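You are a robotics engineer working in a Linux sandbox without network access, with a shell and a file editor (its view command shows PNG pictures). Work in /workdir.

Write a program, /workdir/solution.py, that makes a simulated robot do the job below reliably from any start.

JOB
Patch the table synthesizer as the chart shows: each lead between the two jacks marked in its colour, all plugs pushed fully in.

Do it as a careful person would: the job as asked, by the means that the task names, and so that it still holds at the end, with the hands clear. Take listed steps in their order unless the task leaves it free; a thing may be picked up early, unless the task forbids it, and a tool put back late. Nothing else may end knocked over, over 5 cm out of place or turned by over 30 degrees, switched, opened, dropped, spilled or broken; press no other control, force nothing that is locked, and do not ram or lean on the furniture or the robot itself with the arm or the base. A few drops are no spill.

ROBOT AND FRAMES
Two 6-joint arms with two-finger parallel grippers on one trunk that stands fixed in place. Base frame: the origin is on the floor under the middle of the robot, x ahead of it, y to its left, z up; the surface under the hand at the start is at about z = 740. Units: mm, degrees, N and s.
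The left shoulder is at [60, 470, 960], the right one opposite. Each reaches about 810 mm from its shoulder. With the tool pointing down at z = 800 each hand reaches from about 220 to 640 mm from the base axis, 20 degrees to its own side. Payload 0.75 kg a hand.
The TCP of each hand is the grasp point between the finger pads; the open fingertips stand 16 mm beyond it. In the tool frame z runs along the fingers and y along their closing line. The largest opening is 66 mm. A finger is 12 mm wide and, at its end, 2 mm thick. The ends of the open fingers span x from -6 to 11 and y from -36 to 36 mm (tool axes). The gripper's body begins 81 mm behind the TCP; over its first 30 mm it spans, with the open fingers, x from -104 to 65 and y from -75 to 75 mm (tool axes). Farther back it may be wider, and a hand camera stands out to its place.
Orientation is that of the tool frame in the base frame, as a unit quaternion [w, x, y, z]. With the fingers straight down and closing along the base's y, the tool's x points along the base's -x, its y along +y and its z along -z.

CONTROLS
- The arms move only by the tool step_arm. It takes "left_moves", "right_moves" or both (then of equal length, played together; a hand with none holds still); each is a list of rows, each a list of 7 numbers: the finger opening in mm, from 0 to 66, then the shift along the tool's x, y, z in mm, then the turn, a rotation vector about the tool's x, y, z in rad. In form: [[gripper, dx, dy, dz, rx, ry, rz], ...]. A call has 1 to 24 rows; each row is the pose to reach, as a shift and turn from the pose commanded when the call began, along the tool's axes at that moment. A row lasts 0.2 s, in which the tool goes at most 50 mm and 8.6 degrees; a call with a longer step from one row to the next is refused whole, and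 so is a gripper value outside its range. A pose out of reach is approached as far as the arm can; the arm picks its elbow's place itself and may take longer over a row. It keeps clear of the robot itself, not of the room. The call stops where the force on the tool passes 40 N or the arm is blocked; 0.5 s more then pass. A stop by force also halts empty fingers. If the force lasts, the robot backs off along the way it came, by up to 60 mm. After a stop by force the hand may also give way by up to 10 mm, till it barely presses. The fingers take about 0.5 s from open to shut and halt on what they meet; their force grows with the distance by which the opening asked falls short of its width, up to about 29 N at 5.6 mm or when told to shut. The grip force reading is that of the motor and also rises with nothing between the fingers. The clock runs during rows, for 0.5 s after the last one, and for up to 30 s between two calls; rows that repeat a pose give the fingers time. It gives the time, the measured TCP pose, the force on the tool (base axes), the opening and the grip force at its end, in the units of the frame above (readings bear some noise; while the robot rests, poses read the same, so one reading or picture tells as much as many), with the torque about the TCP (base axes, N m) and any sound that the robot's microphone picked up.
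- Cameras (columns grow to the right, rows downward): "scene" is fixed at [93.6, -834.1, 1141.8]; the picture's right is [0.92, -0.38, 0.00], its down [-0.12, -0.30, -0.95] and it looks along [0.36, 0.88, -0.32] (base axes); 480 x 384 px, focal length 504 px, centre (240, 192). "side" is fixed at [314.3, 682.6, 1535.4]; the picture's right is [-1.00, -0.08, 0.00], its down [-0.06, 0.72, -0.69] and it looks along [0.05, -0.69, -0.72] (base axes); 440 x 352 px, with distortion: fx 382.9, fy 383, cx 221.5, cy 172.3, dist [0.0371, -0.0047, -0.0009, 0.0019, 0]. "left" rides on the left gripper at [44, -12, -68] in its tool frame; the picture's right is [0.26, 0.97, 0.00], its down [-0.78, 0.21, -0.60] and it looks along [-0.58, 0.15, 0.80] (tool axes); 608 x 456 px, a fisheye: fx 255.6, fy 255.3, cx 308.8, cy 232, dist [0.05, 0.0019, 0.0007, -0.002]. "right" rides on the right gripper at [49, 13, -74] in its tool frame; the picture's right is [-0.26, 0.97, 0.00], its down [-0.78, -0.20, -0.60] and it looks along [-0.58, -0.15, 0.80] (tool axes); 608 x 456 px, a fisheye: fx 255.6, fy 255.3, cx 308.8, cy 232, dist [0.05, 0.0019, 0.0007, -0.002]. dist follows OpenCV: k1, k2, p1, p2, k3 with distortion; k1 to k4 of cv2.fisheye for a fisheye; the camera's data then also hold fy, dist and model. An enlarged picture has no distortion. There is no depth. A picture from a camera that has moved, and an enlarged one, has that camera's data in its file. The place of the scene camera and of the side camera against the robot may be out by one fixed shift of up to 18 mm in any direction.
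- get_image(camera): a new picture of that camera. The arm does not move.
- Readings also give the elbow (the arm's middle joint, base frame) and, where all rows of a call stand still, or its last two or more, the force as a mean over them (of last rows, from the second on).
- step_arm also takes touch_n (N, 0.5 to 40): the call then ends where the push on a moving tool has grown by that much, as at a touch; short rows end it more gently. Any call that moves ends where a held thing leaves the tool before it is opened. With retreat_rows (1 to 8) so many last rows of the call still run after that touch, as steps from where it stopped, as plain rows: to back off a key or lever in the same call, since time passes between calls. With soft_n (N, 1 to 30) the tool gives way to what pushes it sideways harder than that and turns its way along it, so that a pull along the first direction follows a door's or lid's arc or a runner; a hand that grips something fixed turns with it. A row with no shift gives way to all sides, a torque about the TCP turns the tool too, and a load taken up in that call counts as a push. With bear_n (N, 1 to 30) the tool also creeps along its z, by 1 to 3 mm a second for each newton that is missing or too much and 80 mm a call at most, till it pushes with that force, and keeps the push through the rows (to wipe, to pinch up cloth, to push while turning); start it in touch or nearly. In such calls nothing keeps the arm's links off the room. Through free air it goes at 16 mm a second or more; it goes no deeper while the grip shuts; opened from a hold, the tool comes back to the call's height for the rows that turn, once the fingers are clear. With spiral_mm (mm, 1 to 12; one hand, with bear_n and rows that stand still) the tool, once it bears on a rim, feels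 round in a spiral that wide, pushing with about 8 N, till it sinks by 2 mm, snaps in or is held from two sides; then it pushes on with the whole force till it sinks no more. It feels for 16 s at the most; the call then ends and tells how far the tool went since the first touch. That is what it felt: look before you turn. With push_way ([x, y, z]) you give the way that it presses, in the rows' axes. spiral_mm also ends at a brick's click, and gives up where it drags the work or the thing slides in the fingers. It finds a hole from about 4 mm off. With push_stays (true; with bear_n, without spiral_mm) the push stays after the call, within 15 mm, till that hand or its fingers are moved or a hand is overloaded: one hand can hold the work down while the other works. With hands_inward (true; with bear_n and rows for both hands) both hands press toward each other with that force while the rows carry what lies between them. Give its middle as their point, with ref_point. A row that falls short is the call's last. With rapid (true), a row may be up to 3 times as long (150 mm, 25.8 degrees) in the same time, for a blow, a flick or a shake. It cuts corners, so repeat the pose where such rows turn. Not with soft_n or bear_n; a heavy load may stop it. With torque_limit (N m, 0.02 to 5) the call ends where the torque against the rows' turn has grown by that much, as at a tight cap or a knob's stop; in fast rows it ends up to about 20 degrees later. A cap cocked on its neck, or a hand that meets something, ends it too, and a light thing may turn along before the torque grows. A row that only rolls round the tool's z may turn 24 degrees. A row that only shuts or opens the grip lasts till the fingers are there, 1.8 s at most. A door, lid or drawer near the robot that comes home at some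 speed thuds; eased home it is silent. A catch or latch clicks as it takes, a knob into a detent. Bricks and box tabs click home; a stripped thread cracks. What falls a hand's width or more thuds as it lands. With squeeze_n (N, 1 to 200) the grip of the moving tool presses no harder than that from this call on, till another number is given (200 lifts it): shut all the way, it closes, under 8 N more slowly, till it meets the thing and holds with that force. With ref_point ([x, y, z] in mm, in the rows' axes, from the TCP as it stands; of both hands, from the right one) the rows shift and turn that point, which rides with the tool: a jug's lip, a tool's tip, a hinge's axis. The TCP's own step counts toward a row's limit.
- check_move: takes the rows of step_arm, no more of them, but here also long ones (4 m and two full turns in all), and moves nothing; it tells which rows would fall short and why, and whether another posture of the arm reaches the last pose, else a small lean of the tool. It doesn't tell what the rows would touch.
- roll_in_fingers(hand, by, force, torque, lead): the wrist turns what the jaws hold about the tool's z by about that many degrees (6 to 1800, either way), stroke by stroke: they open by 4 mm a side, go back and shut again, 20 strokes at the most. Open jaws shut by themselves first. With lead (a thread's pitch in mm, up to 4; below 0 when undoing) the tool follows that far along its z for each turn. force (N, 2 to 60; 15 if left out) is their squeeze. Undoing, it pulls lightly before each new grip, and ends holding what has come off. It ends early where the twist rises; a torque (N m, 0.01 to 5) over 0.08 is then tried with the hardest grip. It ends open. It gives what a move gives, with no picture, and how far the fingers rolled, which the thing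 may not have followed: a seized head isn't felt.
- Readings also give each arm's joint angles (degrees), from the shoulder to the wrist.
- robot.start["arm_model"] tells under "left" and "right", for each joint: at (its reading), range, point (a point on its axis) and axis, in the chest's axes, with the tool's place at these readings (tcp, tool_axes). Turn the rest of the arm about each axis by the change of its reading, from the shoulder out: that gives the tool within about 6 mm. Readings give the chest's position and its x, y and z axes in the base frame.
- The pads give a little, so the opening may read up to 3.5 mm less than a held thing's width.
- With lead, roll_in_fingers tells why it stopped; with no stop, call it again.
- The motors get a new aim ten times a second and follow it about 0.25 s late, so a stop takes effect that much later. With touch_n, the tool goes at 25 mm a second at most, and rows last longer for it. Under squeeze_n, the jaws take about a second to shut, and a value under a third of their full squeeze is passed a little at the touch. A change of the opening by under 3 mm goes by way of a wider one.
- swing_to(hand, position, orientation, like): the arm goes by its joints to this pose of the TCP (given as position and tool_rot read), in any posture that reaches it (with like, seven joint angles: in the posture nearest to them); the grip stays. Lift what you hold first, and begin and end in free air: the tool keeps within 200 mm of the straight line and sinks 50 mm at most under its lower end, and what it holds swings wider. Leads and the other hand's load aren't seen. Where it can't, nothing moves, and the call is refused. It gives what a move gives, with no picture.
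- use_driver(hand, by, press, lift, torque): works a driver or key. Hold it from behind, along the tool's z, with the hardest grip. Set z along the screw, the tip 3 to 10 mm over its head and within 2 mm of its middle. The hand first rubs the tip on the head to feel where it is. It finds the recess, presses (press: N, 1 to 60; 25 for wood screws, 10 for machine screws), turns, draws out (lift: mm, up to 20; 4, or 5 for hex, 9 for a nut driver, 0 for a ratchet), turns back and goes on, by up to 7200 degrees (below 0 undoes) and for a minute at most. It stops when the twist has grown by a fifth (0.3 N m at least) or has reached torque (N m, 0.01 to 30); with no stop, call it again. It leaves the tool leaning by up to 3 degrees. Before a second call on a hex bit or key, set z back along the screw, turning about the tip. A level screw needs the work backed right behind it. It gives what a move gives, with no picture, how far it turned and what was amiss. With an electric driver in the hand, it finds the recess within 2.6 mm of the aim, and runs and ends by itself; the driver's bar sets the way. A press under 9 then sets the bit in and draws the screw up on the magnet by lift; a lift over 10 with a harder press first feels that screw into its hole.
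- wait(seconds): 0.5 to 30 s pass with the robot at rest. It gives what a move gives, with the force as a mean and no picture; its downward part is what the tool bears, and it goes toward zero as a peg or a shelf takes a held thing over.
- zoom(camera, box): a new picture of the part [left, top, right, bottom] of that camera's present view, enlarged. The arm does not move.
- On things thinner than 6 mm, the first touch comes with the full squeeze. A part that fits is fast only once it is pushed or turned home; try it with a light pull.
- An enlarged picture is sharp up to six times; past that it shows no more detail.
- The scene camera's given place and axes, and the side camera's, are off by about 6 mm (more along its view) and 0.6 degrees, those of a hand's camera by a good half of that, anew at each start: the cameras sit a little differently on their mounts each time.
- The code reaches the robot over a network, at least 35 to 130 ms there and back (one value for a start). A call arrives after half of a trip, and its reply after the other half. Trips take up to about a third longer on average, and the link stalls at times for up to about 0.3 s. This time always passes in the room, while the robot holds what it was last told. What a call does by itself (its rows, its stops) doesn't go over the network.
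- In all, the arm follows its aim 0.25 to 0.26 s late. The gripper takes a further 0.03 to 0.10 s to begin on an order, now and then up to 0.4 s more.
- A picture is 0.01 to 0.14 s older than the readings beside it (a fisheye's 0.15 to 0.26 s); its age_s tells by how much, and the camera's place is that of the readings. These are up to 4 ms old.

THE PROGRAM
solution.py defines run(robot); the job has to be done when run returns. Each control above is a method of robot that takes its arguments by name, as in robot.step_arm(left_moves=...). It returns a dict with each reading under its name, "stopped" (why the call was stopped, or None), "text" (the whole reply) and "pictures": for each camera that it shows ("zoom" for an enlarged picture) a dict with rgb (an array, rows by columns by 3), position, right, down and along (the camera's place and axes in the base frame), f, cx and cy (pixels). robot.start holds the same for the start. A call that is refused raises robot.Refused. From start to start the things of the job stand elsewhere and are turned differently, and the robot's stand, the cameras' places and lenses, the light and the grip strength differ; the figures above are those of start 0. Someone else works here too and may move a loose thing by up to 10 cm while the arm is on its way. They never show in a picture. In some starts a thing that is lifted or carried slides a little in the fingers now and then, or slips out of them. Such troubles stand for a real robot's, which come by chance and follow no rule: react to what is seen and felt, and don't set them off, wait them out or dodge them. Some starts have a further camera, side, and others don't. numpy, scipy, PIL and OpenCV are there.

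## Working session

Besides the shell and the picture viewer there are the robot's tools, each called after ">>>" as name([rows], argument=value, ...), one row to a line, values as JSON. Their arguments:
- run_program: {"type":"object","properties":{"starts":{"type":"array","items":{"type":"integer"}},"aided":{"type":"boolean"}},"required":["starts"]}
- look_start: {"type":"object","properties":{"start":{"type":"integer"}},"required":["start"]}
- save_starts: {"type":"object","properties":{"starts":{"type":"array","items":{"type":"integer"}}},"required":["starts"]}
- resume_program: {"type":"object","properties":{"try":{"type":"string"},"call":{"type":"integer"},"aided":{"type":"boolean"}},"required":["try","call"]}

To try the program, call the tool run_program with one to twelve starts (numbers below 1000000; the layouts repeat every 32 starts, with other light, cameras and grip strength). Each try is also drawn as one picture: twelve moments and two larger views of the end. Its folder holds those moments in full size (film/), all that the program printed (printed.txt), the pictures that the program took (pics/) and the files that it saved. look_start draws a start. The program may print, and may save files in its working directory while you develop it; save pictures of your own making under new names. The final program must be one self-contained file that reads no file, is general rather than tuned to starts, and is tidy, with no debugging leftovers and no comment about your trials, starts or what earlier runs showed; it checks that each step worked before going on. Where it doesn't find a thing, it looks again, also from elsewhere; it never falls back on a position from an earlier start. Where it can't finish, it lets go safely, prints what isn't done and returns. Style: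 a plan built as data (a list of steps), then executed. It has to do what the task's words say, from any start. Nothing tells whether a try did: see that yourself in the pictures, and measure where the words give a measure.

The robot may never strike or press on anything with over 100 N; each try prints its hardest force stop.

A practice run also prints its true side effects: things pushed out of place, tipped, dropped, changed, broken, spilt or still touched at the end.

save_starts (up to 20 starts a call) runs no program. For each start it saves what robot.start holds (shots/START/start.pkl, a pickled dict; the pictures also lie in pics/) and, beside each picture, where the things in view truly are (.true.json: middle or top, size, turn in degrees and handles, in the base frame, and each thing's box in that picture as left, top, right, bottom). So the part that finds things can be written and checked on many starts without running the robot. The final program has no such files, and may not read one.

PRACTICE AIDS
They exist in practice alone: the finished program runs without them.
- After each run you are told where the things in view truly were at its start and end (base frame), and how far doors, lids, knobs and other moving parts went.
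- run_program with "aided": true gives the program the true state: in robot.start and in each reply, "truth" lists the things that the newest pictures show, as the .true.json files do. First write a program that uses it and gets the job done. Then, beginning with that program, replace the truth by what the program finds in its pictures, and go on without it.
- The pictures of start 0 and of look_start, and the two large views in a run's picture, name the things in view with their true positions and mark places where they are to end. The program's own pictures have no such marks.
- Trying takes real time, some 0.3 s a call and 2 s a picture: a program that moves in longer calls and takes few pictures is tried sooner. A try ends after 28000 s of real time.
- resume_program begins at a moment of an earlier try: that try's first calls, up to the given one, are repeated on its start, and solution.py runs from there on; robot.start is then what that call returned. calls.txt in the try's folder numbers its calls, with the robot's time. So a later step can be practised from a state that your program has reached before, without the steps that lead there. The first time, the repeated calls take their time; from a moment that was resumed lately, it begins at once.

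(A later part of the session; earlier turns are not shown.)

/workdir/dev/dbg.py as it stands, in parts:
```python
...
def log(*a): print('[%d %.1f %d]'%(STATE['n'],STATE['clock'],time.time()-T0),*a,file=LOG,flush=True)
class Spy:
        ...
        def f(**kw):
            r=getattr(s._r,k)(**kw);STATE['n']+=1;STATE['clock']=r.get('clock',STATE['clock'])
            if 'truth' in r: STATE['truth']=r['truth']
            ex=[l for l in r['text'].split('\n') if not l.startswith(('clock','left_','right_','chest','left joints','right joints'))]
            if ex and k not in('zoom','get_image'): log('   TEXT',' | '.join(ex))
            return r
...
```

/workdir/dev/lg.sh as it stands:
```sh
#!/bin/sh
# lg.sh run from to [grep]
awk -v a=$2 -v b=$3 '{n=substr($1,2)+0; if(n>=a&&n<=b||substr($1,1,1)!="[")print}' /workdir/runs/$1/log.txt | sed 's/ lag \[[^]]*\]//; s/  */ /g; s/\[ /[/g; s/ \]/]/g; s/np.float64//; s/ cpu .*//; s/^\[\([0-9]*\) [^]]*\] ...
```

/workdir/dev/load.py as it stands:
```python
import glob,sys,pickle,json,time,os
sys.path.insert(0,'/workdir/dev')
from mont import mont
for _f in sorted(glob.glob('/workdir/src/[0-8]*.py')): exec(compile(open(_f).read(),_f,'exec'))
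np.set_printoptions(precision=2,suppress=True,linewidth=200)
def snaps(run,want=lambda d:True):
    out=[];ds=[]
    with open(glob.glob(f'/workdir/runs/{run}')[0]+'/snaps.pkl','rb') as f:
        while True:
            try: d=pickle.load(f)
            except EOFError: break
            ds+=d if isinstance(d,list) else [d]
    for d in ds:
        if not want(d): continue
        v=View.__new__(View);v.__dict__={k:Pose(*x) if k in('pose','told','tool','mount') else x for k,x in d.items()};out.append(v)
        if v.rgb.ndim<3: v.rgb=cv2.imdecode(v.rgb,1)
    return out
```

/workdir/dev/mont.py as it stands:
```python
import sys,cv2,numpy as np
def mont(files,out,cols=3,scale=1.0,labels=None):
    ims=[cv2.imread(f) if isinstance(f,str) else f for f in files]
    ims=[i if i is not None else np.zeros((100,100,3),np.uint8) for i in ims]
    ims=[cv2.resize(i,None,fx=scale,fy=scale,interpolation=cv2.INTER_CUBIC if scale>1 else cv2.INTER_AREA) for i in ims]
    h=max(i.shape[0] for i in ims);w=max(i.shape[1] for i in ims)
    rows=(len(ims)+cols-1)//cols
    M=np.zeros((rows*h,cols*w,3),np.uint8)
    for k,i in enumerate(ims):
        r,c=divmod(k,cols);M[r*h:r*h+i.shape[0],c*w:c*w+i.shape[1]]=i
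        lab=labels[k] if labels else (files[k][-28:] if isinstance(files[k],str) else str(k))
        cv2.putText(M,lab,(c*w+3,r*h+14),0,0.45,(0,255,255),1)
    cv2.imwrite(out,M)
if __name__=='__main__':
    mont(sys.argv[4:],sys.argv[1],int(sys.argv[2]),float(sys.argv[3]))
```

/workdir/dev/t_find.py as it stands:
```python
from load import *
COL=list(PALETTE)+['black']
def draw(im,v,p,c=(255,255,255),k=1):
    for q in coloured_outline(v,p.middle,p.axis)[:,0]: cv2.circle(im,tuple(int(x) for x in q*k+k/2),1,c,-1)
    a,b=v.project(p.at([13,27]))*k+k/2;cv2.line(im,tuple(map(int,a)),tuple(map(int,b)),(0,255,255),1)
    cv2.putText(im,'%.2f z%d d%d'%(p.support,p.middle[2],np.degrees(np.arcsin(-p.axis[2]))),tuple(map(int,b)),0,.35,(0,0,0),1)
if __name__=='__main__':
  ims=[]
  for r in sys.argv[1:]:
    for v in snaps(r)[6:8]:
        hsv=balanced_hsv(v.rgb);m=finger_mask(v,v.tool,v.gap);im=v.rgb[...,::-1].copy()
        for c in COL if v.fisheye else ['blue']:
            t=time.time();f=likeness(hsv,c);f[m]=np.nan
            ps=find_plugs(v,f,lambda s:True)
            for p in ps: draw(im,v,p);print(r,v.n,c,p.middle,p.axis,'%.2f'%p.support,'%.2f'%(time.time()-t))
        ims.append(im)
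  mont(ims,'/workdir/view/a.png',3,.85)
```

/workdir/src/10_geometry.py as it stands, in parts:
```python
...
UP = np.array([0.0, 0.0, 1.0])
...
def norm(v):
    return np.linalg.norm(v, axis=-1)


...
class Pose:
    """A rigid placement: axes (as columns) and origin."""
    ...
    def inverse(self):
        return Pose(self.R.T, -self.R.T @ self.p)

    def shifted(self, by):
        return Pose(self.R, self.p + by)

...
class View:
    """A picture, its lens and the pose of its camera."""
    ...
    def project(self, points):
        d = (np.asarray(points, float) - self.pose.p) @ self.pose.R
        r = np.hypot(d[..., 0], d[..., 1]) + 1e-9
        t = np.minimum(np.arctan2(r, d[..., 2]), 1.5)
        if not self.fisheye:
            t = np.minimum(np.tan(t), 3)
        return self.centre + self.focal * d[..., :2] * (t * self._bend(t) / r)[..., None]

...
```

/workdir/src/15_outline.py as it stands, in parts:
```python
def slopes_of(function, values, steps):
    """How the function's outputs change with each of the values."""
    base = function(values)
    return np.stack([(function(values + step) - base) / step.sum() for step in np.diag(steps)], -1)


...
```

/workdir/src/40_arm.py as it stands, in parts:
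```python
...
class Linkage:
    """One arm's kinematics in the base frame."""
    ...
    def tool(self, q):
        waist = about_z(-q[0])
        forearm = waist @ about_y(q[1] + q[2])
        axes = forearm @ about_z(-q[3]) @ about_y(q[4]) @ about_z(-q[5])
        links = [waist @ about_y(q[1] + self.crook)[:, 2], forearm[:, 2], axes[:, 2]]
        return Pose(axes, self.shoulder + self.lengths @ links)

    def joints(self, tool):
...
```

```bash
cd /workdir && cat > dev/parse.py <<'E'
import re,numpy as np,glob
def moves(f):
    for l in open(f):
        if ' move ' in l and 'err' in l:
            a=[list(map(float,x.replace(',',' ').split())) for x in re.findall(r'\[([^\]]*)\]',l.split('{')[0])]
            yield dict(n=a[0][0],t=a[0][1],p=np.array(a[1]),e=np.array(a[2]),F=np.array(a[4]),lag=np.array(a[5]),line=l)
E
cd dev && python3 -c "
from parse import *
R=[(np.hypot(*m['e'][:2]),m['e'][2]-6,m['F'][2]) for f in glob.glob('../runs/012*/log.txt') for m in moves(f) if \"'pace': 3, 'free'\" in m['line']]
R=np.array(sorted(R))
print(len(R));print(' '.join('%.1f:%.1f(%.0f)'%tuple(r) for r in R))
"; W=150 ./lg.sh 012_start29 30 400 "pace': 4, 'free|TEXT|SETB|held_plug" | head -60
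```

```text
98
0.0:-4.5(6) 0.0:-4.0(6) 0.1:-4.3(6) 0.1:-3.9(4) 0.1:-3.7(5) 0.1:-3.0(4) 0.1:-2.6(3) 0.1:-2.3(2) 0.2:-4.1(5) 0.2:-4.0(5) 0.2:-3.5(5) 0.2:-1.8(6) 0.2:-3.3(4) 0.3:-4.3(6) 0.3:-3.8(5) 0.3:-3.1(4) 0.3:-2.0(1) 0.3:-1.4(2) 0.3:-4.1(5) 0.3:-3.3(5) 0.3:-3.2(4) 0.3:-2.7(2) 0.4:-3.5(4) 0.4:-3.1(5) 0.4:-2.6(2) 0.4:-1.4(2) 0.4:-4.0(7) 0.4:-3.4(3) 0.4:-2.0(2) 0.4:-3.7(4) 0.4:-3.4(4) 0.4:-3.7(4) 0.4:-3.6(5) 0.4:-3.1(3) 0.4:-1.1(3) 0.5:-3.3(5) 0.5:-2.5(2) 0.5:-1.6(6) 0.5:-4.2(6) 0.6:-3.4(4) 0.6:-3.1(4) 0.6:-1.3(1) 0.6:-4.0(5) 0.6:-3.0(2) 0.6:-2.6(4) 0.6:-1.5(3) 0.7:-3.4(6) 0.7:-3.7(6) 0.7:-1.1(9) 0.8:-3.4(4) 0.8:-0.9(2) 0.8:-1.4(4) 0.8:-3.3(5) 0.9:-2.7(3) 0.9:-1.1(4) 1.0:-0.8(6) 1.0:-1.1(2) 1.1:-0.8(4) 1.1:-0.3(6) 1.1:-1.1(3) 1.1:-1.0(4) 1.1:-0.3(6) 1.1:-1.5(2) 1.1:-1.8(6) 1.2:-3.2(4) 1.2:-1.0(4) 1.2:-1.4(6) 1.3:0.0(6) 1.3:-2.2(5) 1.3:-0.4(3) 1.3:-0.8(7) 1.3:-0.7(5) 1.4:-0.9(8) 1.4:-0.9(6) 1.4:0.0(8) 1.5:-0.9(4) 1.5:-1.0(7) 1.6:-1.0(6) 1.8:-0.2(8) 1.8:-1.2(7) 1.8:-0.9(4) 1.9:-1.0(4) 1.9:0.1(7) 1.9:-0.4(7) 1.9:-0.5(6) 2.0:-0.9(7) 2.1:-0.8(7) 2.1:0.1(2) 2.1:-0.3(6) 2.2:0.1(4) 2.3:-0.8(8) 2.4:-0.5(5) 2.8:-0.4(4) 2.8:-0.1(1) 2.9:-0.1(3) 3.0:-0.5(2) 3.1:-0.2(3) 4.1:1.8(2)
46 << held_plug [r, 40] -> Plug([4.9 0.1 5.6] [0.65 0.01 0.76] th41 s0.70)
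51 << held_plug [r, 40.7] -> Plug([5. 0.2 5.4] [0.65 0. 0.76] th40 s0.62)
56 << held_plug [r, 40.2] -> Plug([4.8 0.2 5.6] [0.66 -0. 0.75] th41 s0.64)
61 << held_plug [r, 41.3] -> Plug([5. 0.1 5.4] [0.61 0.01 0.79] th38 s0.63)
66 << held_plug [r, 38.0] -> Plug([4.9 0.1 5.5] [0.63 -0. 0.78] th39 s0.67)
71 << held_plug [r, 38.8] -> Plug([4.9 0.2 5.5] [0.63 -0. 0.78] th39 s0.62)
74 r move [56.7 29.8 18.3] err [3.6 0.8 11.3] [0.3 -0.9 0.3] F [-1.3, -3.5, 7.9] gap 10.8 22.6 ease 15 {'pace': 4, 'free': False}
75 r move [58.1 29.5 17.8] err [4.9 0.5 14.8] [0.3 -1.4 0.2] F [-4.0, -4.4, 11.4] gap 10.8 23.5 ease 15 {'pace': 4, 'free': False}
75 SETBACK the plug would not go in
99 << held_plug [r, 40] -> Plug([6.5 0.1 10.2] [0.67 0.01 0.75] th42 s0.67)
104 << held_plug [r, 41.8] -> Plug([6.6 0.2 9.9] [0.66 0. 0.75] th41 s0.59)
107 r move [52.9 28.8 20.1] err [1.4 0.3 8.5] [-0. -0.4 -0.] F [-3.8, -4.0, 8.2] gap 10.8 22.6 ease 14 {'pace': 4, 'free': False}
108 r move [54.5 29.2 19.9] err [2.9 0.6 12.2] [-0.1 -1.3 0.2] F [-4.4, -6.1, 13.2] gap 10.8 23.0 ease 14 {'pace': 4, 'free': False}
111 << held_plug [r, 41.3] -> Plug([6.6 0.2 9.6] [0.65 0.02 0.76] th40 s0.61)
114 r move [53.1 29.2 20.2] err [1.4 0.5 8.9] [0.2 -0.4 0.1] F [-4.2, -4.6, 8.1] gap 10.8 23.4 ease 15 {'pace': 4, 'free': False}
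115 r move [53.9 29.4 20.] err [2.1 0.7 12.7] [0.3 -0.9 0.6] F [-5.1, -7.7, 12.3] gap 10.8 23.0 ease 15 {'pace': 4, 'free': False}
118 << held_plug [r, 40.3] -> Plug([6.4 0.2 9.7] [0.61 0.02 0.79] th38 s0.65)
121 r move [52.5 28.9 20.] err [0.9 0.3 8.9] [-0. -0.6 0.2] F [-3.4, -2.9, 8.5] gap 10.8 23.5 ease 18 {'pace': 4, 'free': False}
122 r move [53.5 29. 20.1] err [1.9 0.4 12.9] [0. -0.7 0.4] F [-6.5, -5.2, 12.3] gap 10.8 23.0 ease 18 {'pace': 4, 'free': False}
125 << held_plug [r, 37.5] -> Plug([6.2 0.1 10.1] [0.61 0.01 0.8] th37 s0.66)
130 << held_plug [r, 37.3] -> Plug([6.3 0.1 9.7] [0.62 0.01 0.79] th38 s0.66)
132 SETBACK the plug would not go in
151 << held_plug [r, 45.7] -> Plug([5.5 0.2 9.8] [0.75 -0.02 0.66] th49 s0.51)
156 << held_plug [r, 48.9] -> Plug([5.4 0.1 10.3] [0.76 -0.01 0.66] th49 s0.56)
161 << held_plug [r, 49.1] -> Plug([5.5 0.2 9.6] [0.76 0. 0.66] th49 s0.57)
166 << held_plug [r, 49.1] -> Plug([5.5 0.2 9.9] [0.74 -0. 0.67] th48 s0.56)
171 << held_plug [r, 48.0] -> Plug([5.4 0.1 10.4] [0.74 0. 0.67] th48 s0.54)
176 << held_plug [r, 47.9] -> Plug([5.6 0.2 9.7] [0.74 -0. 0.67] th48 s0.58)
179 r move [52.4 28.2 20.1] err [1.6 0.2 9.] [-0.1 -0.4 -0.1] F [-8.7, -10.0, 9.6] gap 10.8 22.8 ease 17 {'pace': 4, 'free': False}
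180 r move [53.1 28.3 19.9] err [2.2 0.2 12.7] [-0.2 -1. 0.3] F [-8.5, -9.0, 13.4] gap 10.8 22.8 ease 17 {'pace': 4, 'free': False}
180 SETBACK the plug would not go in
203 << held_plug [l, 40] -> Plug([4.2 0. 8.5] [0.66 -0. 0.75] th42 s0.65)
208 << held_plug [l, 41.6] -> Plug([4. 0.2 8.8] [0.67 -0. 0.75] th42 s0.64)
211 l move [19.3 138.3 17.6] err [1.1 -0.7 8.5] [-0.3 -0.7 -0.2] F [-5.6, 4.7, 11.0] gap 10.8 23.5 ease 17 {'pace': 4, 'free': False}
212 l move [21.4 137.4 17.1] err [3.2 -1.7 11.9] [-0.4 -1.1 -0.2] F [-10.1, 9.7, 12.5] gap 10.8 23.1 ease 17 {'pace': 4, 'free': False}
215 << held_plug [l, 41.8] -> Plug([4.3 0.1 7.7] [0.68 -0.02 0.74] th43 s0.65)
220 << held_plug [l, 42.6] -> Plug([4.2 0.1 8.4] [0.7 -0.01 0.71] th45 s0.64)
225 << held_plug [l, 44.5] -> Plug([4.2 0.1 8.5] [0.68 -0. 0.73] th43 s0.64)
230 << held_plug [l, 43.0] -> Plug([3.9 0.2 9.] [0.73 -0. 0.69] th47 s0.63)
232 SETBACK the plug would not go in
249 << held_plug [l, 35.9] -> Plug([5.1 -0. 12.1] [0.64 -0.02 0.77] th39 s0.45)
254 << held_plug [l, 39.4] -> Plug([4.8 0.1 12.7] [0.64 -0.02 0.76] th40 s0.59)
257 l move [17. 138.7 20.7] err [0.7 -1. 8.2] [-0.2 -0.7 0.1] F [-6.4, 3.5, 11.0] gap 10.3 22.8 ease 19 {'pace': 4, 'free': False}
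258 l move [17.5 138.2 20.2] err [1.1 -1.5 11.6] [-0.5 -1. -0.1] F [-7.8, 6.8, 13.9] gap 10.4 23.1 ease 19 {'pace': 4, 'free': False}
261 << held_plug [l, 40.2] -> Plug([4.8 0.2 12.7] [0.64 -0.02 0.77] th40 s0.57)
264 l move [16.7 138.6 20.8] err [0.4 -1. 8.3] [-0.2 -0.4 -0.] F [-6.6, 3.7, 8.8] gap 10.8 23.1 ease 19 {'pace': 4, 'free': False}
265 l move [17.6 138.4 20.3] err [1.3 -1.2 11.7] [-0.4 -0.7 -0.1] F [-7.7, 5.2, 13.8] gap 10.8 22.9 ease 19 {'pace': 4, 'free': False}
268 << held_plug [l, 39.9] -> Plug([5. 0.2 12.3] [0.64 -0.02 0.76] th40 s0.59)
273 << held_plug [l, 40.1] -> Plug([4.9 0.2 12.4] [0.66 -0.02 0.75] th41 s0.57)
278 << held_plug [l, 41.2] -> Plug([4.9 0.2 12.6] [0.65 -0.01 0.76] th41 s0.58)
280 SETBACK the plug would not go in
305 << held_plug [l, 40] -> Plug([5.2 0.2 10.] [0.67 -0. 0.74] th42 s0.64)
310 << held_plug [l, 42.2] -> Plug([5. 0.2 10.3] [0.67 -0. 0.74] th42 s0.65)
313 l move [18.4 138.3 18.9] err [0.5 -1. 8.] [0.2 -0.6 -0.1] F [-7.5, 5.4, 10.2] gap 10.8 22.3 ease 17 {'pace': 4, 'free': False}
314 l move [19.2 137.9 18.3] err [1.2 -1.3 11.4] [-0. -0.9 -0.4] F [-8.4, 5.4, 13.8] gap 10.8 22.6 ease 17 {'pace': 4, 'free': False}
317 << held_plug [l, 42.1] -> Plug([5. 0.2 10.3] [0.67 -0.01 0.74] th42 s0.64)
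320 l move [18.6 138.2 18.7] err [0.7 -0.9 7.9] [0. -0.5 -0.5] F [-6.1, 4.4, 11.0] gap 10.8 23.1 ease 17 {'pace': 4, 'free': False}
321 l move [19.3 137.9 18.5] err [1.4 -1.2 11.7] [-0.5 -0.9 -0.1] F [-7.2, 5.9, 13.8] gap 10.8 23.1 ease 17 {'pace': 4, 'free': False}
324 << held_plug [l, 42.1] -> Plug([4.9 0.2 9.9] [0.71 -0.02 0.71] th45 s0.62)
329 << held_plug [l, 44.9] -> Plug([4.9 0.2 10.1] [0.69 -0.01 0.73] th43 s0.62)
```

```bash
cd /workdir/dev && cat > kfit.py <<'E'
from load import *
from parse import *
X=[]
for s in (14,2,29,31):
    st=pickle.load(open(f'/workdir/shots/{s}/start.pkl','rb'));V=snaps(f'012_start{s}',lambda d:d['by']=='held_plug')
    for m in moves(f'../runs/012_start{s}/log.txt'):
        if "'pace': 4, 'free'" not in m['line']: continue
        v=[v for v in V if v.n<=m['n']][-1];h=v.hand;L=Linkage(st['arm_model'][h],st['chest position'])
        P=Pose(Rotation.from_quat(np.roll(st[h+'_tool_rot'],-1)).as_matrix(),st[h+'_position']);M=P.inverse()@View(st['pictures'][h]).told
        T=(v.told@M.inverse()).shifted(-15*UP);q=L.joints(T)
        J=slopes_of(lambda q:L.tool(q).p,q,np.full(6,1e-4))/1000
        Jt=slopes_of(lambda q:L.tool(q)([14,0,17]),q,np.full(6,1e-4))/1000
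        X.append(np.r_[-Jt.T@m['F'],m['lag']])
X=np.array(X);print(X[::5])
for j in range(6): print(j,np.polyfit(X[:,j],X[:,6+j],1),(X[:,j]@X[:,6+j])/(X[:,j]@X[:,j]))
Y=[]
for s in (14,2,29):
  D,model=pickle.load(open(f'/workdir/runs/011_start{s}/lag.pkl','rb'))
  for h in('left','right'):
    L=Linkage(model[h],[0,0,960]);d=[x for x in D if x[0]==h]
    for b in range(4):
        y=[]
        for x in d[31*b+1:31*b+31]:
            J=slopes_of(lambda q:L.tool(q).p,x[3],np.full(6,1e-4))/1000;y.append(np.r_[-J.T@x[5],np.degrees(x[2][-1]-x[3])])
        y=np.array(y);print(s,h,b,np.percentile(y[:,:3],[10,90],axis=0).T.ravel());Y.append(y-y.mean(0))
Y=np.concatenate(Y)
for j in range(5): print(j,(Y[:,j]@Y[:,6+j])/(Y[:,j]@Y[:,j]),np.corrcoef(Y[:,j],Y[:,6+j])[0,1])
print(L.lengths)
E
python3 kfit.py
```

```text
[[ 0.94  4.76  1.35 -0.28 -0.65 -0.04 -0.05  1.44  0.54  0.28 -0.76 -1.03]
 [ 0.73  6.84  1.14  0.35 -1.81  0.09  0.16  2.18  0.18  0.5  -0.68  0.37]
 [ 0.09  4.75 -0.28 -0.01 -1.36  0.08 -0.16  1.55 -0.12 -0.4  -0.75  1.19]
 [ 0.27  5.6  -0.2   0.08 -1.58  0.1   0.15  2.01  0.78 -1.38 -1.13  2.07]
 [ 0.43  4.27  0.97 -0.14 -0.8  -0.05  0.12  1.27  1.02  0.71 -1.14 -1.09]
 [ 0.25  7.72  2.37  0.58 -1.3   0.08  0.12  2.08  0.35  0.25 -0.74  0.58]
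 [ 1.09  5.55 -0.87 -0.08 -2.65  0.16 -0.15  1.38 -0.08 -0.23 -0.99  0.65]
 [-0.41  5.36 -0.5  -0.08 -1.69  0.11 -0.21  1.61 -0.28 -0.35 -0.77  0.68]
 [-0.27  4.05  0.93 -0.24 -0.6  -0.05 -0.19  1.57  0.54  0.68 -0.58 -0.94]
 [-0.41  6.32  0.82 -0.31 -1.57 -0.1   0.13  1.97  0.3   0.   -0.68 -0.91]
 [-1.19  3.96  0.55  0.   -0.54  0.03 -0.23  1.59  0.48 -0.51 -0.69  0.73]
 [-0.53  6.53  1.53  0.32 -0.88  0.06 -0.22  1.95  0.24  0.28 -0.57  0.13]
 [-0.11  5.98  1.77  0.36 -0.71  0.04  0.14  1.59  0.6  -0.2  -0.65  0.9 ]
 [-0.94  6.68  0.44  0.02 -1.04  0.07 -0.09  1.85  0.51  0.27 -0.58  0.78]]
0 [ 0.14 -0.04] 0.14561352684908407
1 [0.12 1.08] 0.30261491349610137
2 [0.18 0.13] 0.22861232277566929
3 [0.23 0.  ] 0.23098662012361182
4 [ 0.11 -0.52] 0.47001826223819304
5 [ 8.77 -0.06] 8.448433053069584
14 left 0 [-0.55  0.6  -1.29  0.66 -1.19  1.06]
14 left 1 [-0.16  0.23 -0.47  0.72 -1.24  1.31]
14 left 2 [-0.55  0.48 -1.58  0.47 -1.23  1.08]
14 left 3 [-0.33  0.41 -1.29  0.77 -2.23  2.22]
14 right 0 [-0.51  0.48 -1.4   0.5  -1.28  1.08]
14 right 1 [-0.29  0.29 -1.1   0.21 -1.65  1.58]
14 right 2 [-0.53  0.56 -1.17  0.32 -1.38  1.14]
14 right 3 [-0.38  0.38 -1.63  0.76 -1.97  2.33]
2 left 0 [-0.5   0.43 -1.44  1.   -1.32  1.13]
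2 left 1 [-0.18  0.19 -0.9   0.52 -1.49  1.38]
2 left 2 [-0.63  0.58 -1.44  0.16 -1.26  1.4 ]
2 left 3 [-0.32  0.54 -1.52  0.79 -2.3   2.47]
2 right 0 [-0.47  0.38 -0.85  0.67 -1.1   1.04]
2 right 1 [-0.22  0.15 -0.69  0.7  -1.45  1.1 ]
2 right 2 [-0.64  0.51 -1.06  0.32 -1.09  1.1 ]
2 right 3 [-0.38  0.39 -1.44  0.82 -2.18  2.33]
29 left 0 [-0.47  0.72 -0.66  0.24 -1.42  1.22]
29 left 1 [-0.16  0.25 -0.84  0.35 -1.63  1.49]
29 left 2 [-0.45  0.5  -1.24  0.77 -1.37  1.16]
29 left 3 [-0.24  0.44 -1.58  0.83 -2.45  2.42]
29 right 0 [-0.33  0.54 -1.1   0.85 -1.31  1.33]
29 right 1 [-0.18  0.22 -1.07  0.66 -1.31  1.32]
29 right 2 [-0.53  0.57 -1.26  0.64 -1.17  1.43]
29 right 3 [-0.42  0.38 -1.26  0.84 -2.03  2.13]
0 0.10337583216949363 0.19453382707169878
1 0.3458377789385912 0.24364446246143942
2 0.2587576304164104 0.6945836911504136
3 -0.25123908156196695 -0.08622669791328097
4 -0.09493373901457873 -0.25669937765770223
[305.83 299.94 199.72]
```

```bash
cd /workdir/dev && grep -h SETBACK ../runs/012_start{14,2,31}/log.txt; W=200 ./lg.sh 012_start14 33 40 "move|plugs_near"; W=200 ./lg.sh 012_start31 33 40 "move|plugs_near";  W=220 ./lg.sh 012_start14 237 262 "move|plugs_near|grasp"
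```

```text
[45 58.4 94] SETBACK the fingers stand 7.6 mm apart, which is not a plug
[91 99.3 210] SETBACK the plug would not go in
[136 140.3 323] SETBACK the plug would not go in
[196 205.7 493] SETBACK the plug would not go in
[275 290.4 685] SETBACK no loose yellow plug was found within reach
[315 339.1 764] SETBACK no loose yellow plug was found within reach
[73 82.8 151] SETBACK the plug would not go in
[126 133.9 303] SETBACK the plug would not go in
[178 186.9 457] SETBACK the plug would not go in
[236 252.3 628] SETBACK the plug would not go in
[297 326.9 816] SETBACK the plug would not go in
[341 377.3 943] SETBACK the fingers stand 0.0 mm apart, which is not a plug
[45 59.2 90] SETBACK the fingers stand 8.4 mm apart, which is not a plug
[90 100.7 199] SETBACK the plug would not go in
[134 141.0 318] SETBACK the plug would not go in
[192 205.6 490] SETBACK the plug would not go in
[245 258.6 635] SETBACK the plug would not go in
[301 319.8 811] SETBACK the plug would not go in
33 << plugs_near [r, [57.57 -234.83 -49.5], red] -> [Plug([57.7 -235.7 -49.] [-0.25 0.96 -0.13] th-119 s0.99), Plug([22.7 -244.2 -47.7] [-0.31 0.94 -0.11] th-110 s0.87)]
34 r move [56.2 -237.2 -17.2] err [-1.8 -0.3 0.3] [0.2 0.1 0.4] F [0.5, 0.5, 2.3] gap 31.9 0.0 ease 32 {'rest': 1, 'opening': 32}
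35 << plugs_near [r, [57.69 -235.66 -49.01], red] -> [Plug([58. -234.1 -50.6] [-0.25 0.97 0.02] th-86 s0.94), Plug([23.3 -242.4 -49.2] [-0.3 0.95 0.01] th-88 s0.55)]
36 r move [57.5 -235.7 -32.2] err [-0.8 -0.3 0.3] [0.1 0.3 -0.1] F [-3.4, -1.6, 1.1] gap 20.9 0.1 ease 30 {'opening': 21, 'pace': 12}
37 r move [56.8 -235.2 -51.7] err [-1.4 0.1 -1.2] [-0.1 0.2 0.] F [-0.8, -1.3, 2.6] gap 20.9 0.0 ease 28 {'pace': 8, 'free': False}
38 r move [57.2 -235.1 -51.8] err [0. 0. 0.] [0. 0. 0.] F [-2.7, -1.7, 4.4] gap 10.6 32.6 ease 28 {'opening': 0}
39 r move [57.8 -234.2 -21.5] err [0.6 0.9 -4.7] [-0.1 0.1 0.1] F [0.1, -0.6, -2.1] gap 10.6 33.2 ease 32 {'pace': 20}
40 r move [-80.6 -155.3 36.] err [3.3 -1.3 1.] [0. -0.5 -0.2] F [-0.4, -1.9, 0.9] gap 10.6 32.7 ease 26 {'rest': 1, 'pace': 30}
33 << plugs_near [r, [-57.58 -248. -49.5], red] -> [Plug([-55.6 -248.7 -44.3] [0.18 0.98 -0.02] th96 s0.94), Plug([-20. -255.9 -47.7] [0.2 0.98 0.04] th79 s0.74)]
34 r move [-57.1 -248.2 -12.1] err [-1.2 1.8 0.3] [0.1 0. 0.3] F [0.5, 0.1, 2.0] gap 32.1 0.1 ease 33 {'rest': 1, 'opening': 32}
35 << plugs_near [r, [-55.64 -248.74 -44.32], red] -> [Plug([-57.5 -246.9 -49.9] [0.19 0.98 0.02] th84 s0.92), Plug([-20.5 -253.8 -49.9] [0.17 0.98 0.04] th77 s0.82)]
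36 r move [-57. -247.6 -31.5] err [0.8 0.6 0.3] [0.2 -0. 0.3] F [0.7, 0.1, 1.6] gap 21.0 0.0 ease 30 {'opening': 21, 'pace': 12}
37 r move [-58.2 -247.6 -50.6] err [-0.4 0.5 -0.8] [0.1 0.1 0.2] F [0.3, 0.1, 1.2] gap 21.0 0.1 ease 27 {'pace': 8, 'free': False}
38 r move [-57.6 -247.9 -50.9] err [0. 0. 0.] [0. 0. 0.] F [0.7, 0.4, 8.1] gap 10.4 32.9 ease 27 {'opening': 0}
39 r move [-56.9 -247.6 -16.1] err [0.7 0.2 -0.2] [0.1 -0.2 0.2] F [0.1, -0.6, -1.9] gap 10.4 32.7 ease 31 {'pace': 20}
40 r move [-83.1 -157.4 35.2] err [0.9 -3.4 0.2] [-0.2 -0.1 -0.3] F [-0.6, 0.9, 1.6] gap 10.6 33.1 ease 27 {'rest': 1, 'pace': 30}
237 l move [19.9 139.4 15.2] err [1.6 -0.4 7.2] [-0.2 -0.9 -0.3] F [-9.9, 6.6, 17.0] gap 10.6 33.4 ease 13 {'pace': 4, 'free': False}
238 l move [18.7 140.4 7.7] err [0. 0. 0.] [0. 0. 0.] F [-0.8, 0.5, 3.9] gap 20.5 0.0 ease 13 {'opening': 21}
239 l move [-14.7 144.1 89.9] err [0.4 0.2 -1.] [0.1 -0.2 -0.2] F [0.3, -0.3, -3.2] gap 20.5 0.1 ease 21 {'pace': 25}
241 l move [-64.1 106.2 145.6] err [0.3 1.4 -1.6] [0.2 -0. -0.1] F [-1.8, 1.4, 0.1] gap 65.7 0.0 ease 53 {'rest': 1, 'opening': 66}
243 << plugs_near [l, [49.08 205.93 -49.5], yellow] -> [Plug([27. 188.7 -25.8] [-0.1 -0.22 -0.97] th-174 s0.43)]
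244 << plugs_near [l, [101.3 208.19 -49.5], yellow] -> [Plug([27.2 188.7 -26.] [-0.11 -0.22 -0.97] th-174 s0.48)]
245 << plugs_near [l, [82.46 233.73 -49.5], yellow] -> [Plug([22.2 185. -19.] [-0.72 -0.68 -0.15] th-101 s0.48)]
246 << plugs_near [l, [102.09 245.98 -49.5], yellow] -> [Plug([20. 183.7 -15.5] [-0.73 -0.67 -0.1] th-98 s0.46)]
247 l move [34.9 294. 136.4] err [-0.3 -0.4 -0.2] [-0.8 0.3 -0.2] F [0.5, -0.6, 1.8] gap 65.7 0.2 ease 55 {'rest': 1, 'opening': 66}
249 << plugs_near [l, [-29.46 184.72 -49.5], yellow] -> []
250 << plugs_near [l, [-37.68 211.93 -49.5], yellow] -> []
251 << plugs_near [l, [-40.48 220.14 -49.5], yellow] -> []
252 << plugs_near [l, [-2.36 225.94 -49.5], yellow] -> []
253 l move [60.6 104.6 163.6] err [-1.5 -0.1 -1.1] [0.4 0.2 -0.] F [-3.4, 3.7, -0.7] gap 65.7 0.1 ease 44 {'rest': 1, 'opening': 66}
255 << plugs_near [l, [78.56 337.32 -49.5], yellow] -> []
256 << plugs_near [l, [15.72 323.87 -49.5], yellow] -> []
257 << plugs_near [l, [79.12 347.97 -49.5], yellow] -> []
258 << plugs_near [l, [72.31 303.23 -49.5], yellow] -> []
259 l move [-54.9 434.4 181.] err [1.3 -0.2 -3.8] [-1.1 -0.3 0.1] F [5.1, -0.3, 0.0] gap 65.7 0.1 ease 52 {'rest': 1}
260 r move [-65.9 -108.3 156.8] err [0.9 -1.9 2.3] [-0.1 -0.3 0.] F [-2.5, -5.1, -1.6] gap 65.7 0.0 ease 51 {'rest': 1, 'opening': 66}
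262 << plugs_near [r, [84.45 256.63 -49.5], yellow] -> []
```

```bash
cd /workdir/dev && W=200 ./lg.sh 012_start14 41 46 "move";W=200 ./lg.sh 012_start31 41 46 "move"; W=220 ./lg.sh 012_start2 333 341 "move|plugs_near"; python3 show.py 012_start14 41 240 243 248-250 012_start2 333-337 && cp ../view/a.png ../view/b.png && ls ../runs/012_start14/pics | tail -3 && python3 mont.py ../view/a.png 2 1 $(for s in 14 2; do ls ../runs/012_start$s/pics/*zoom.png | tail -1; done)
```

```text
42 r move [-83. -154.6 12.] err [-0.1 -0.6 0.] [-0.1 -0.5 0.1] F [0.3, 0.0, 1.2] gap 11.4 5.8 ease 23 {'squeeze_n': 4, 'rest': 1}
43 r move [-78.2 -154.7 -15.7] err [-2.7 -0.6 6.3] [-0.2 -0.1 -0.6] F [-16.3, -13.6, 19.9] gap 12.5 5.3 ease 20 {'pace': 6, 'free': False}
44 r move [-86.2 -156.1 -22.2] err [0.8 -1.9 -2.2] [-0.7 -0.1 -0.] F [1.2, 1.6, 0.9] gap 7.6 28.8 ease 19 {'squeeze_n': 200, 'pace': 6}
45 r move [-89.1 -153.1 51.5] err [1.8 0.8 1.5] [0.2 -0.2 0.1] F [-0.1, -1.3, -3.1] gap 7.6 28.6 ease 29 
46 r move [-88.4 -154.2 112.6] err [0.7 -1.1 1.1] [0.2 0. -0.1] F [-0.4, -0.6, -3.4] gap 7.6 28.7 ease 39 {'squeeze_n': 200}
42 r move [-82.6 -155.4 12.1] err [0.4 -1.4 0.1] [0. -0.1 -0.] F [0.9, 1.4, 2.0] gap 11.3 5.3 ease 24 {'squeeze_n': 4, 'rest': 1}
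43 r move [-78.9 -151.6 -15.3] err [-3.4 2.4 6.7] [0.1 0.2 -0.5] F [-21.0, -14.3, 21.0] gap 12.3 5.1 ease 21 {'pace': 6, 'free': False}
44 r move [-84.9 -153.7 -18.8] err [2. 0.3 1.2] [0.2 -0.4 0.] F [2.9, 2.8, -0.9] gap 8.4 33.3 ease 20 {'squeeze_n': 200, 'pace': 6}
45 r move [-93.1 -154.8 45.9] err [-2.2 -0.8 -4.1] [-0.2 -0.1 -0.1] F [0.4, 0.4, -2.7] gap 8.4 33.1 ease 29 
46 r move [-94.1 -155.3 104.9] err [-0.9 -0.4 -1.] [-0.1 0.2 -0.1] F [0.3, -0.3, -3.1] gap 8.4 33.1 ease 39 {'squeeze_n': 200}
333 l move [-70.1 102.7 151.4] err [-1.9 -1. 0.3] [0.1 0.2 0.3] F [-2.6, 3.0, -0.6] gap 66.0 0.0 ease 44 {'rest': 1, 'opening': 66}
335 << plugs_near [l, [-76.89 152.77 -49.5], yellow] -> [Plug([-84. 176.9 -41.8] [-0.17 0.98 -0.13] th-127 s0.96)]
336 l move [-102.1 172.7 -14.] err [2.2 -2.9 3.1] [-0.1 -0.1 0.] F [-1.3, 0.9, 2.1] gap 32.1 0.0 ease 16 {'rest': 1, 'opening': 32}
337 << plugs_near [l, [-83.95 176.91 -41.79], yellow] -> [Plug([-87.3 179.9 -45.5] [-0.27 0.96 0.03] th-83 s0.77)]
338 l move [-97.3 177.8 -28.8] err [1.7 -0.3 1.9] [0.3 -0.5 -0.2] F [-1.5, 2.6, 0.5] gap 21.0 0.2 ease 21 {'opening': 21, 'pace': 12}
339 l move [-90.7 179.1 -44.1] err [-1.2 1.1 2.] [0. -0. -0.1] F [-6.9, 5.8, 9.3] gap 21.0 0.0 ease 19 {'pace': 8, 'free': False}
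340 l move [-87.2 176.9 -40.4] err [0. 0. 0.] [0. 0. 0.] F [-5.1, 3.7, 10.2] gap 0.0 25.2 ease 18 {'opening': 0}
341 l move [-91.7 178.4 -6.6] err [0.9 1.6 0.4] [-0.5 0.3 -0.3] F [2.7, -2.6, -3.1] gap 0.0 25.7 ease 20 {'pace': 20}
351_right.png
355_zoom.json
355_zoom.png
```

View /workdir/view/b.png

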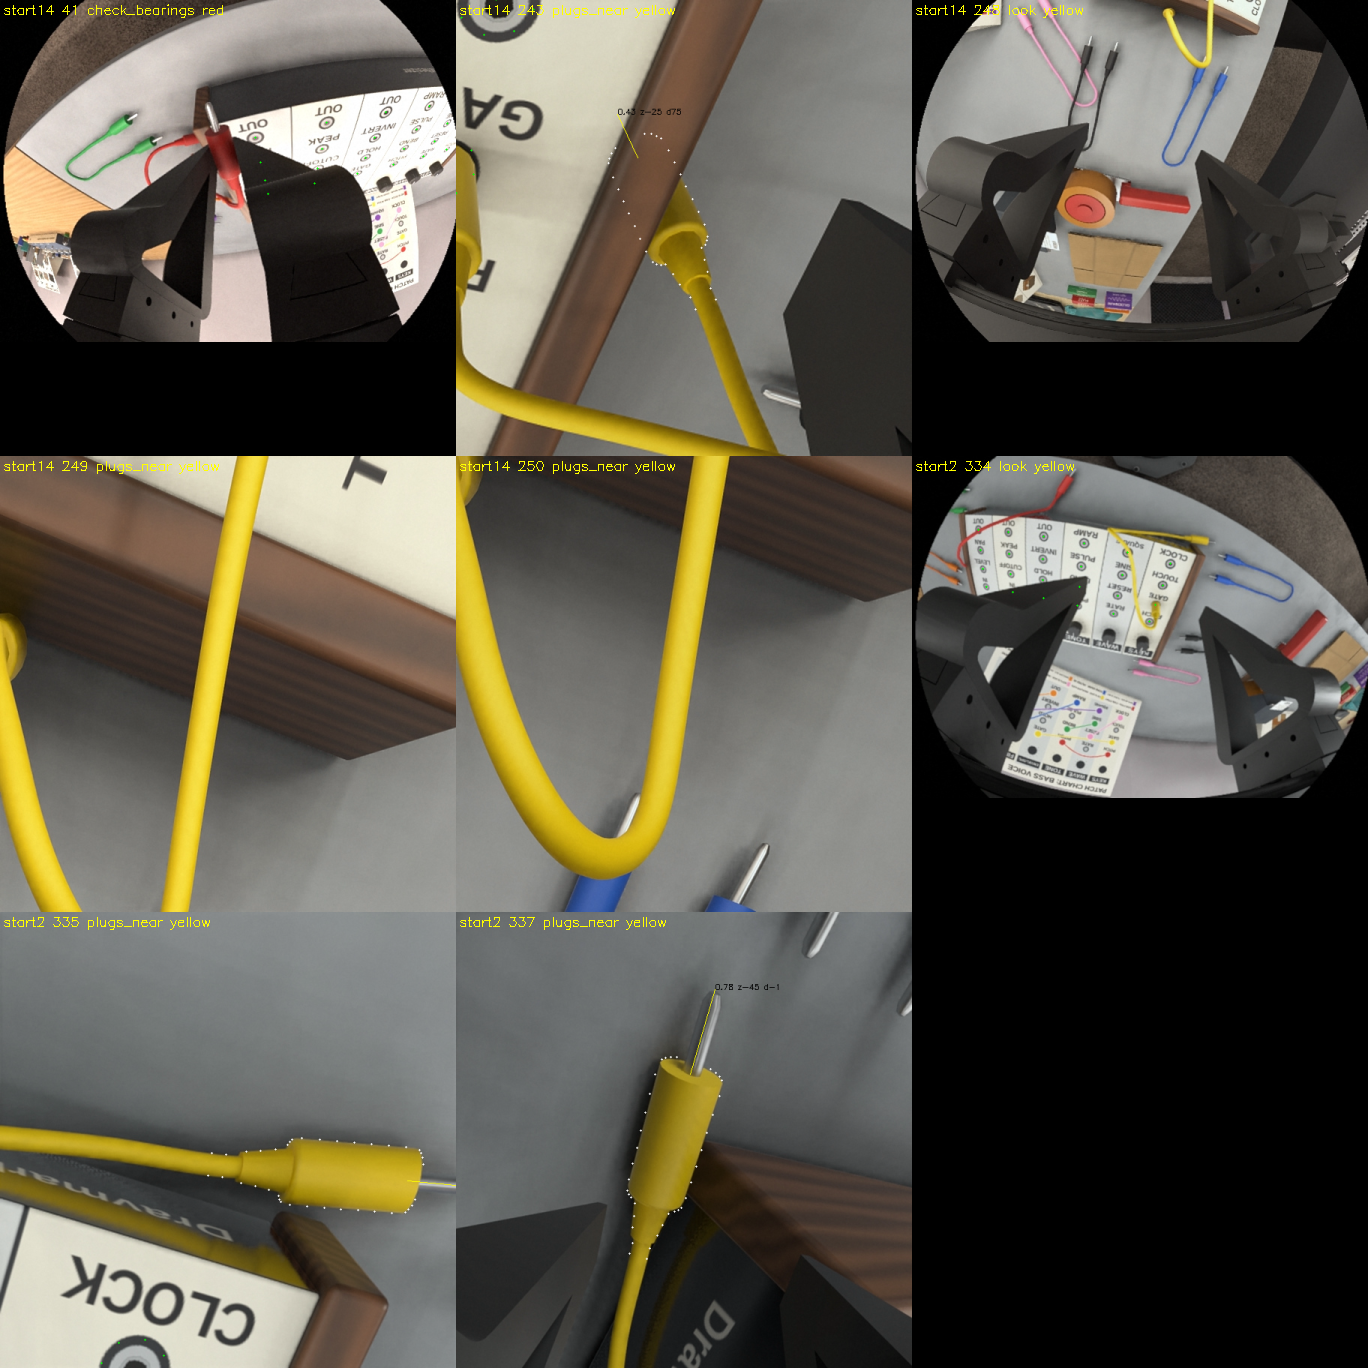

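View /workdir/view/a.png

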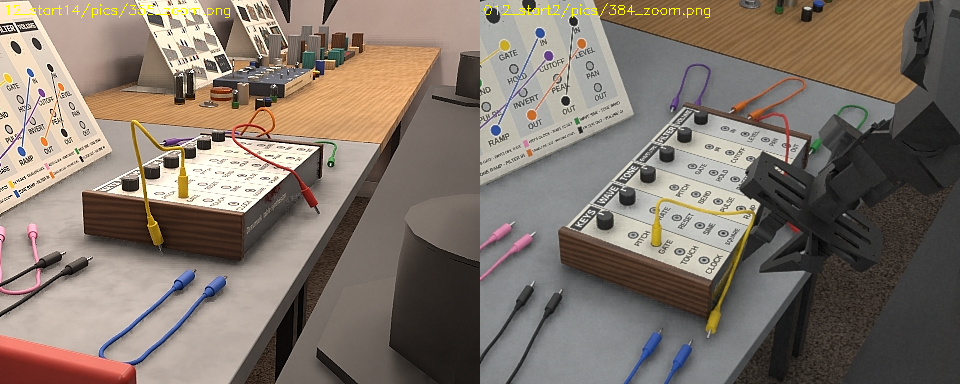

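```bash
cd /workdir/dev && cat > t5.py <<'E'
from load import *
ims=[]
def box(im,v,lo,hi,c):
    P=np.array([[x,y,z] for x in(lo[0],hi[0]) for y in(lo[1],hi[1]) for z in(lo[2],hi[2])])
    for i in range(8):
        for j in range(i):
            if bin(i^j).count('1')==1:
                for q in v.project(np.linspace(P[i],P[j],int(norm(P[i]-P[j])/2))): cv2.circle(im,tuple(int(x) for x in q),1,c,-1)
for r,n in (('012_start2',335),('012_start2',337),('012_start14',243),('012_start14',249)):
    v=snaps(r,lambda d:d['n']==n)[0];im=v.rgb[...,::-1].copy()
    box(im,v,(-74,168,-56),(127,178,3),(0,255,0));box(im,v,(-71,-168,-56),(124,168,0),(255,255,0));ims.append(im)
mont(ims,'../view/b.png',2,1)
ims=[]
for s in (14,2,29,31):
    ims+=[v.rgb[...,::-1] for v in snaps(f'012_start{s}',lambda d:d['tag']=='chart' and not d['fisheye'])]
mont(ims,'../view/a.png',4,.65)
E
python3 t5.py
```

```text
(no output)
```

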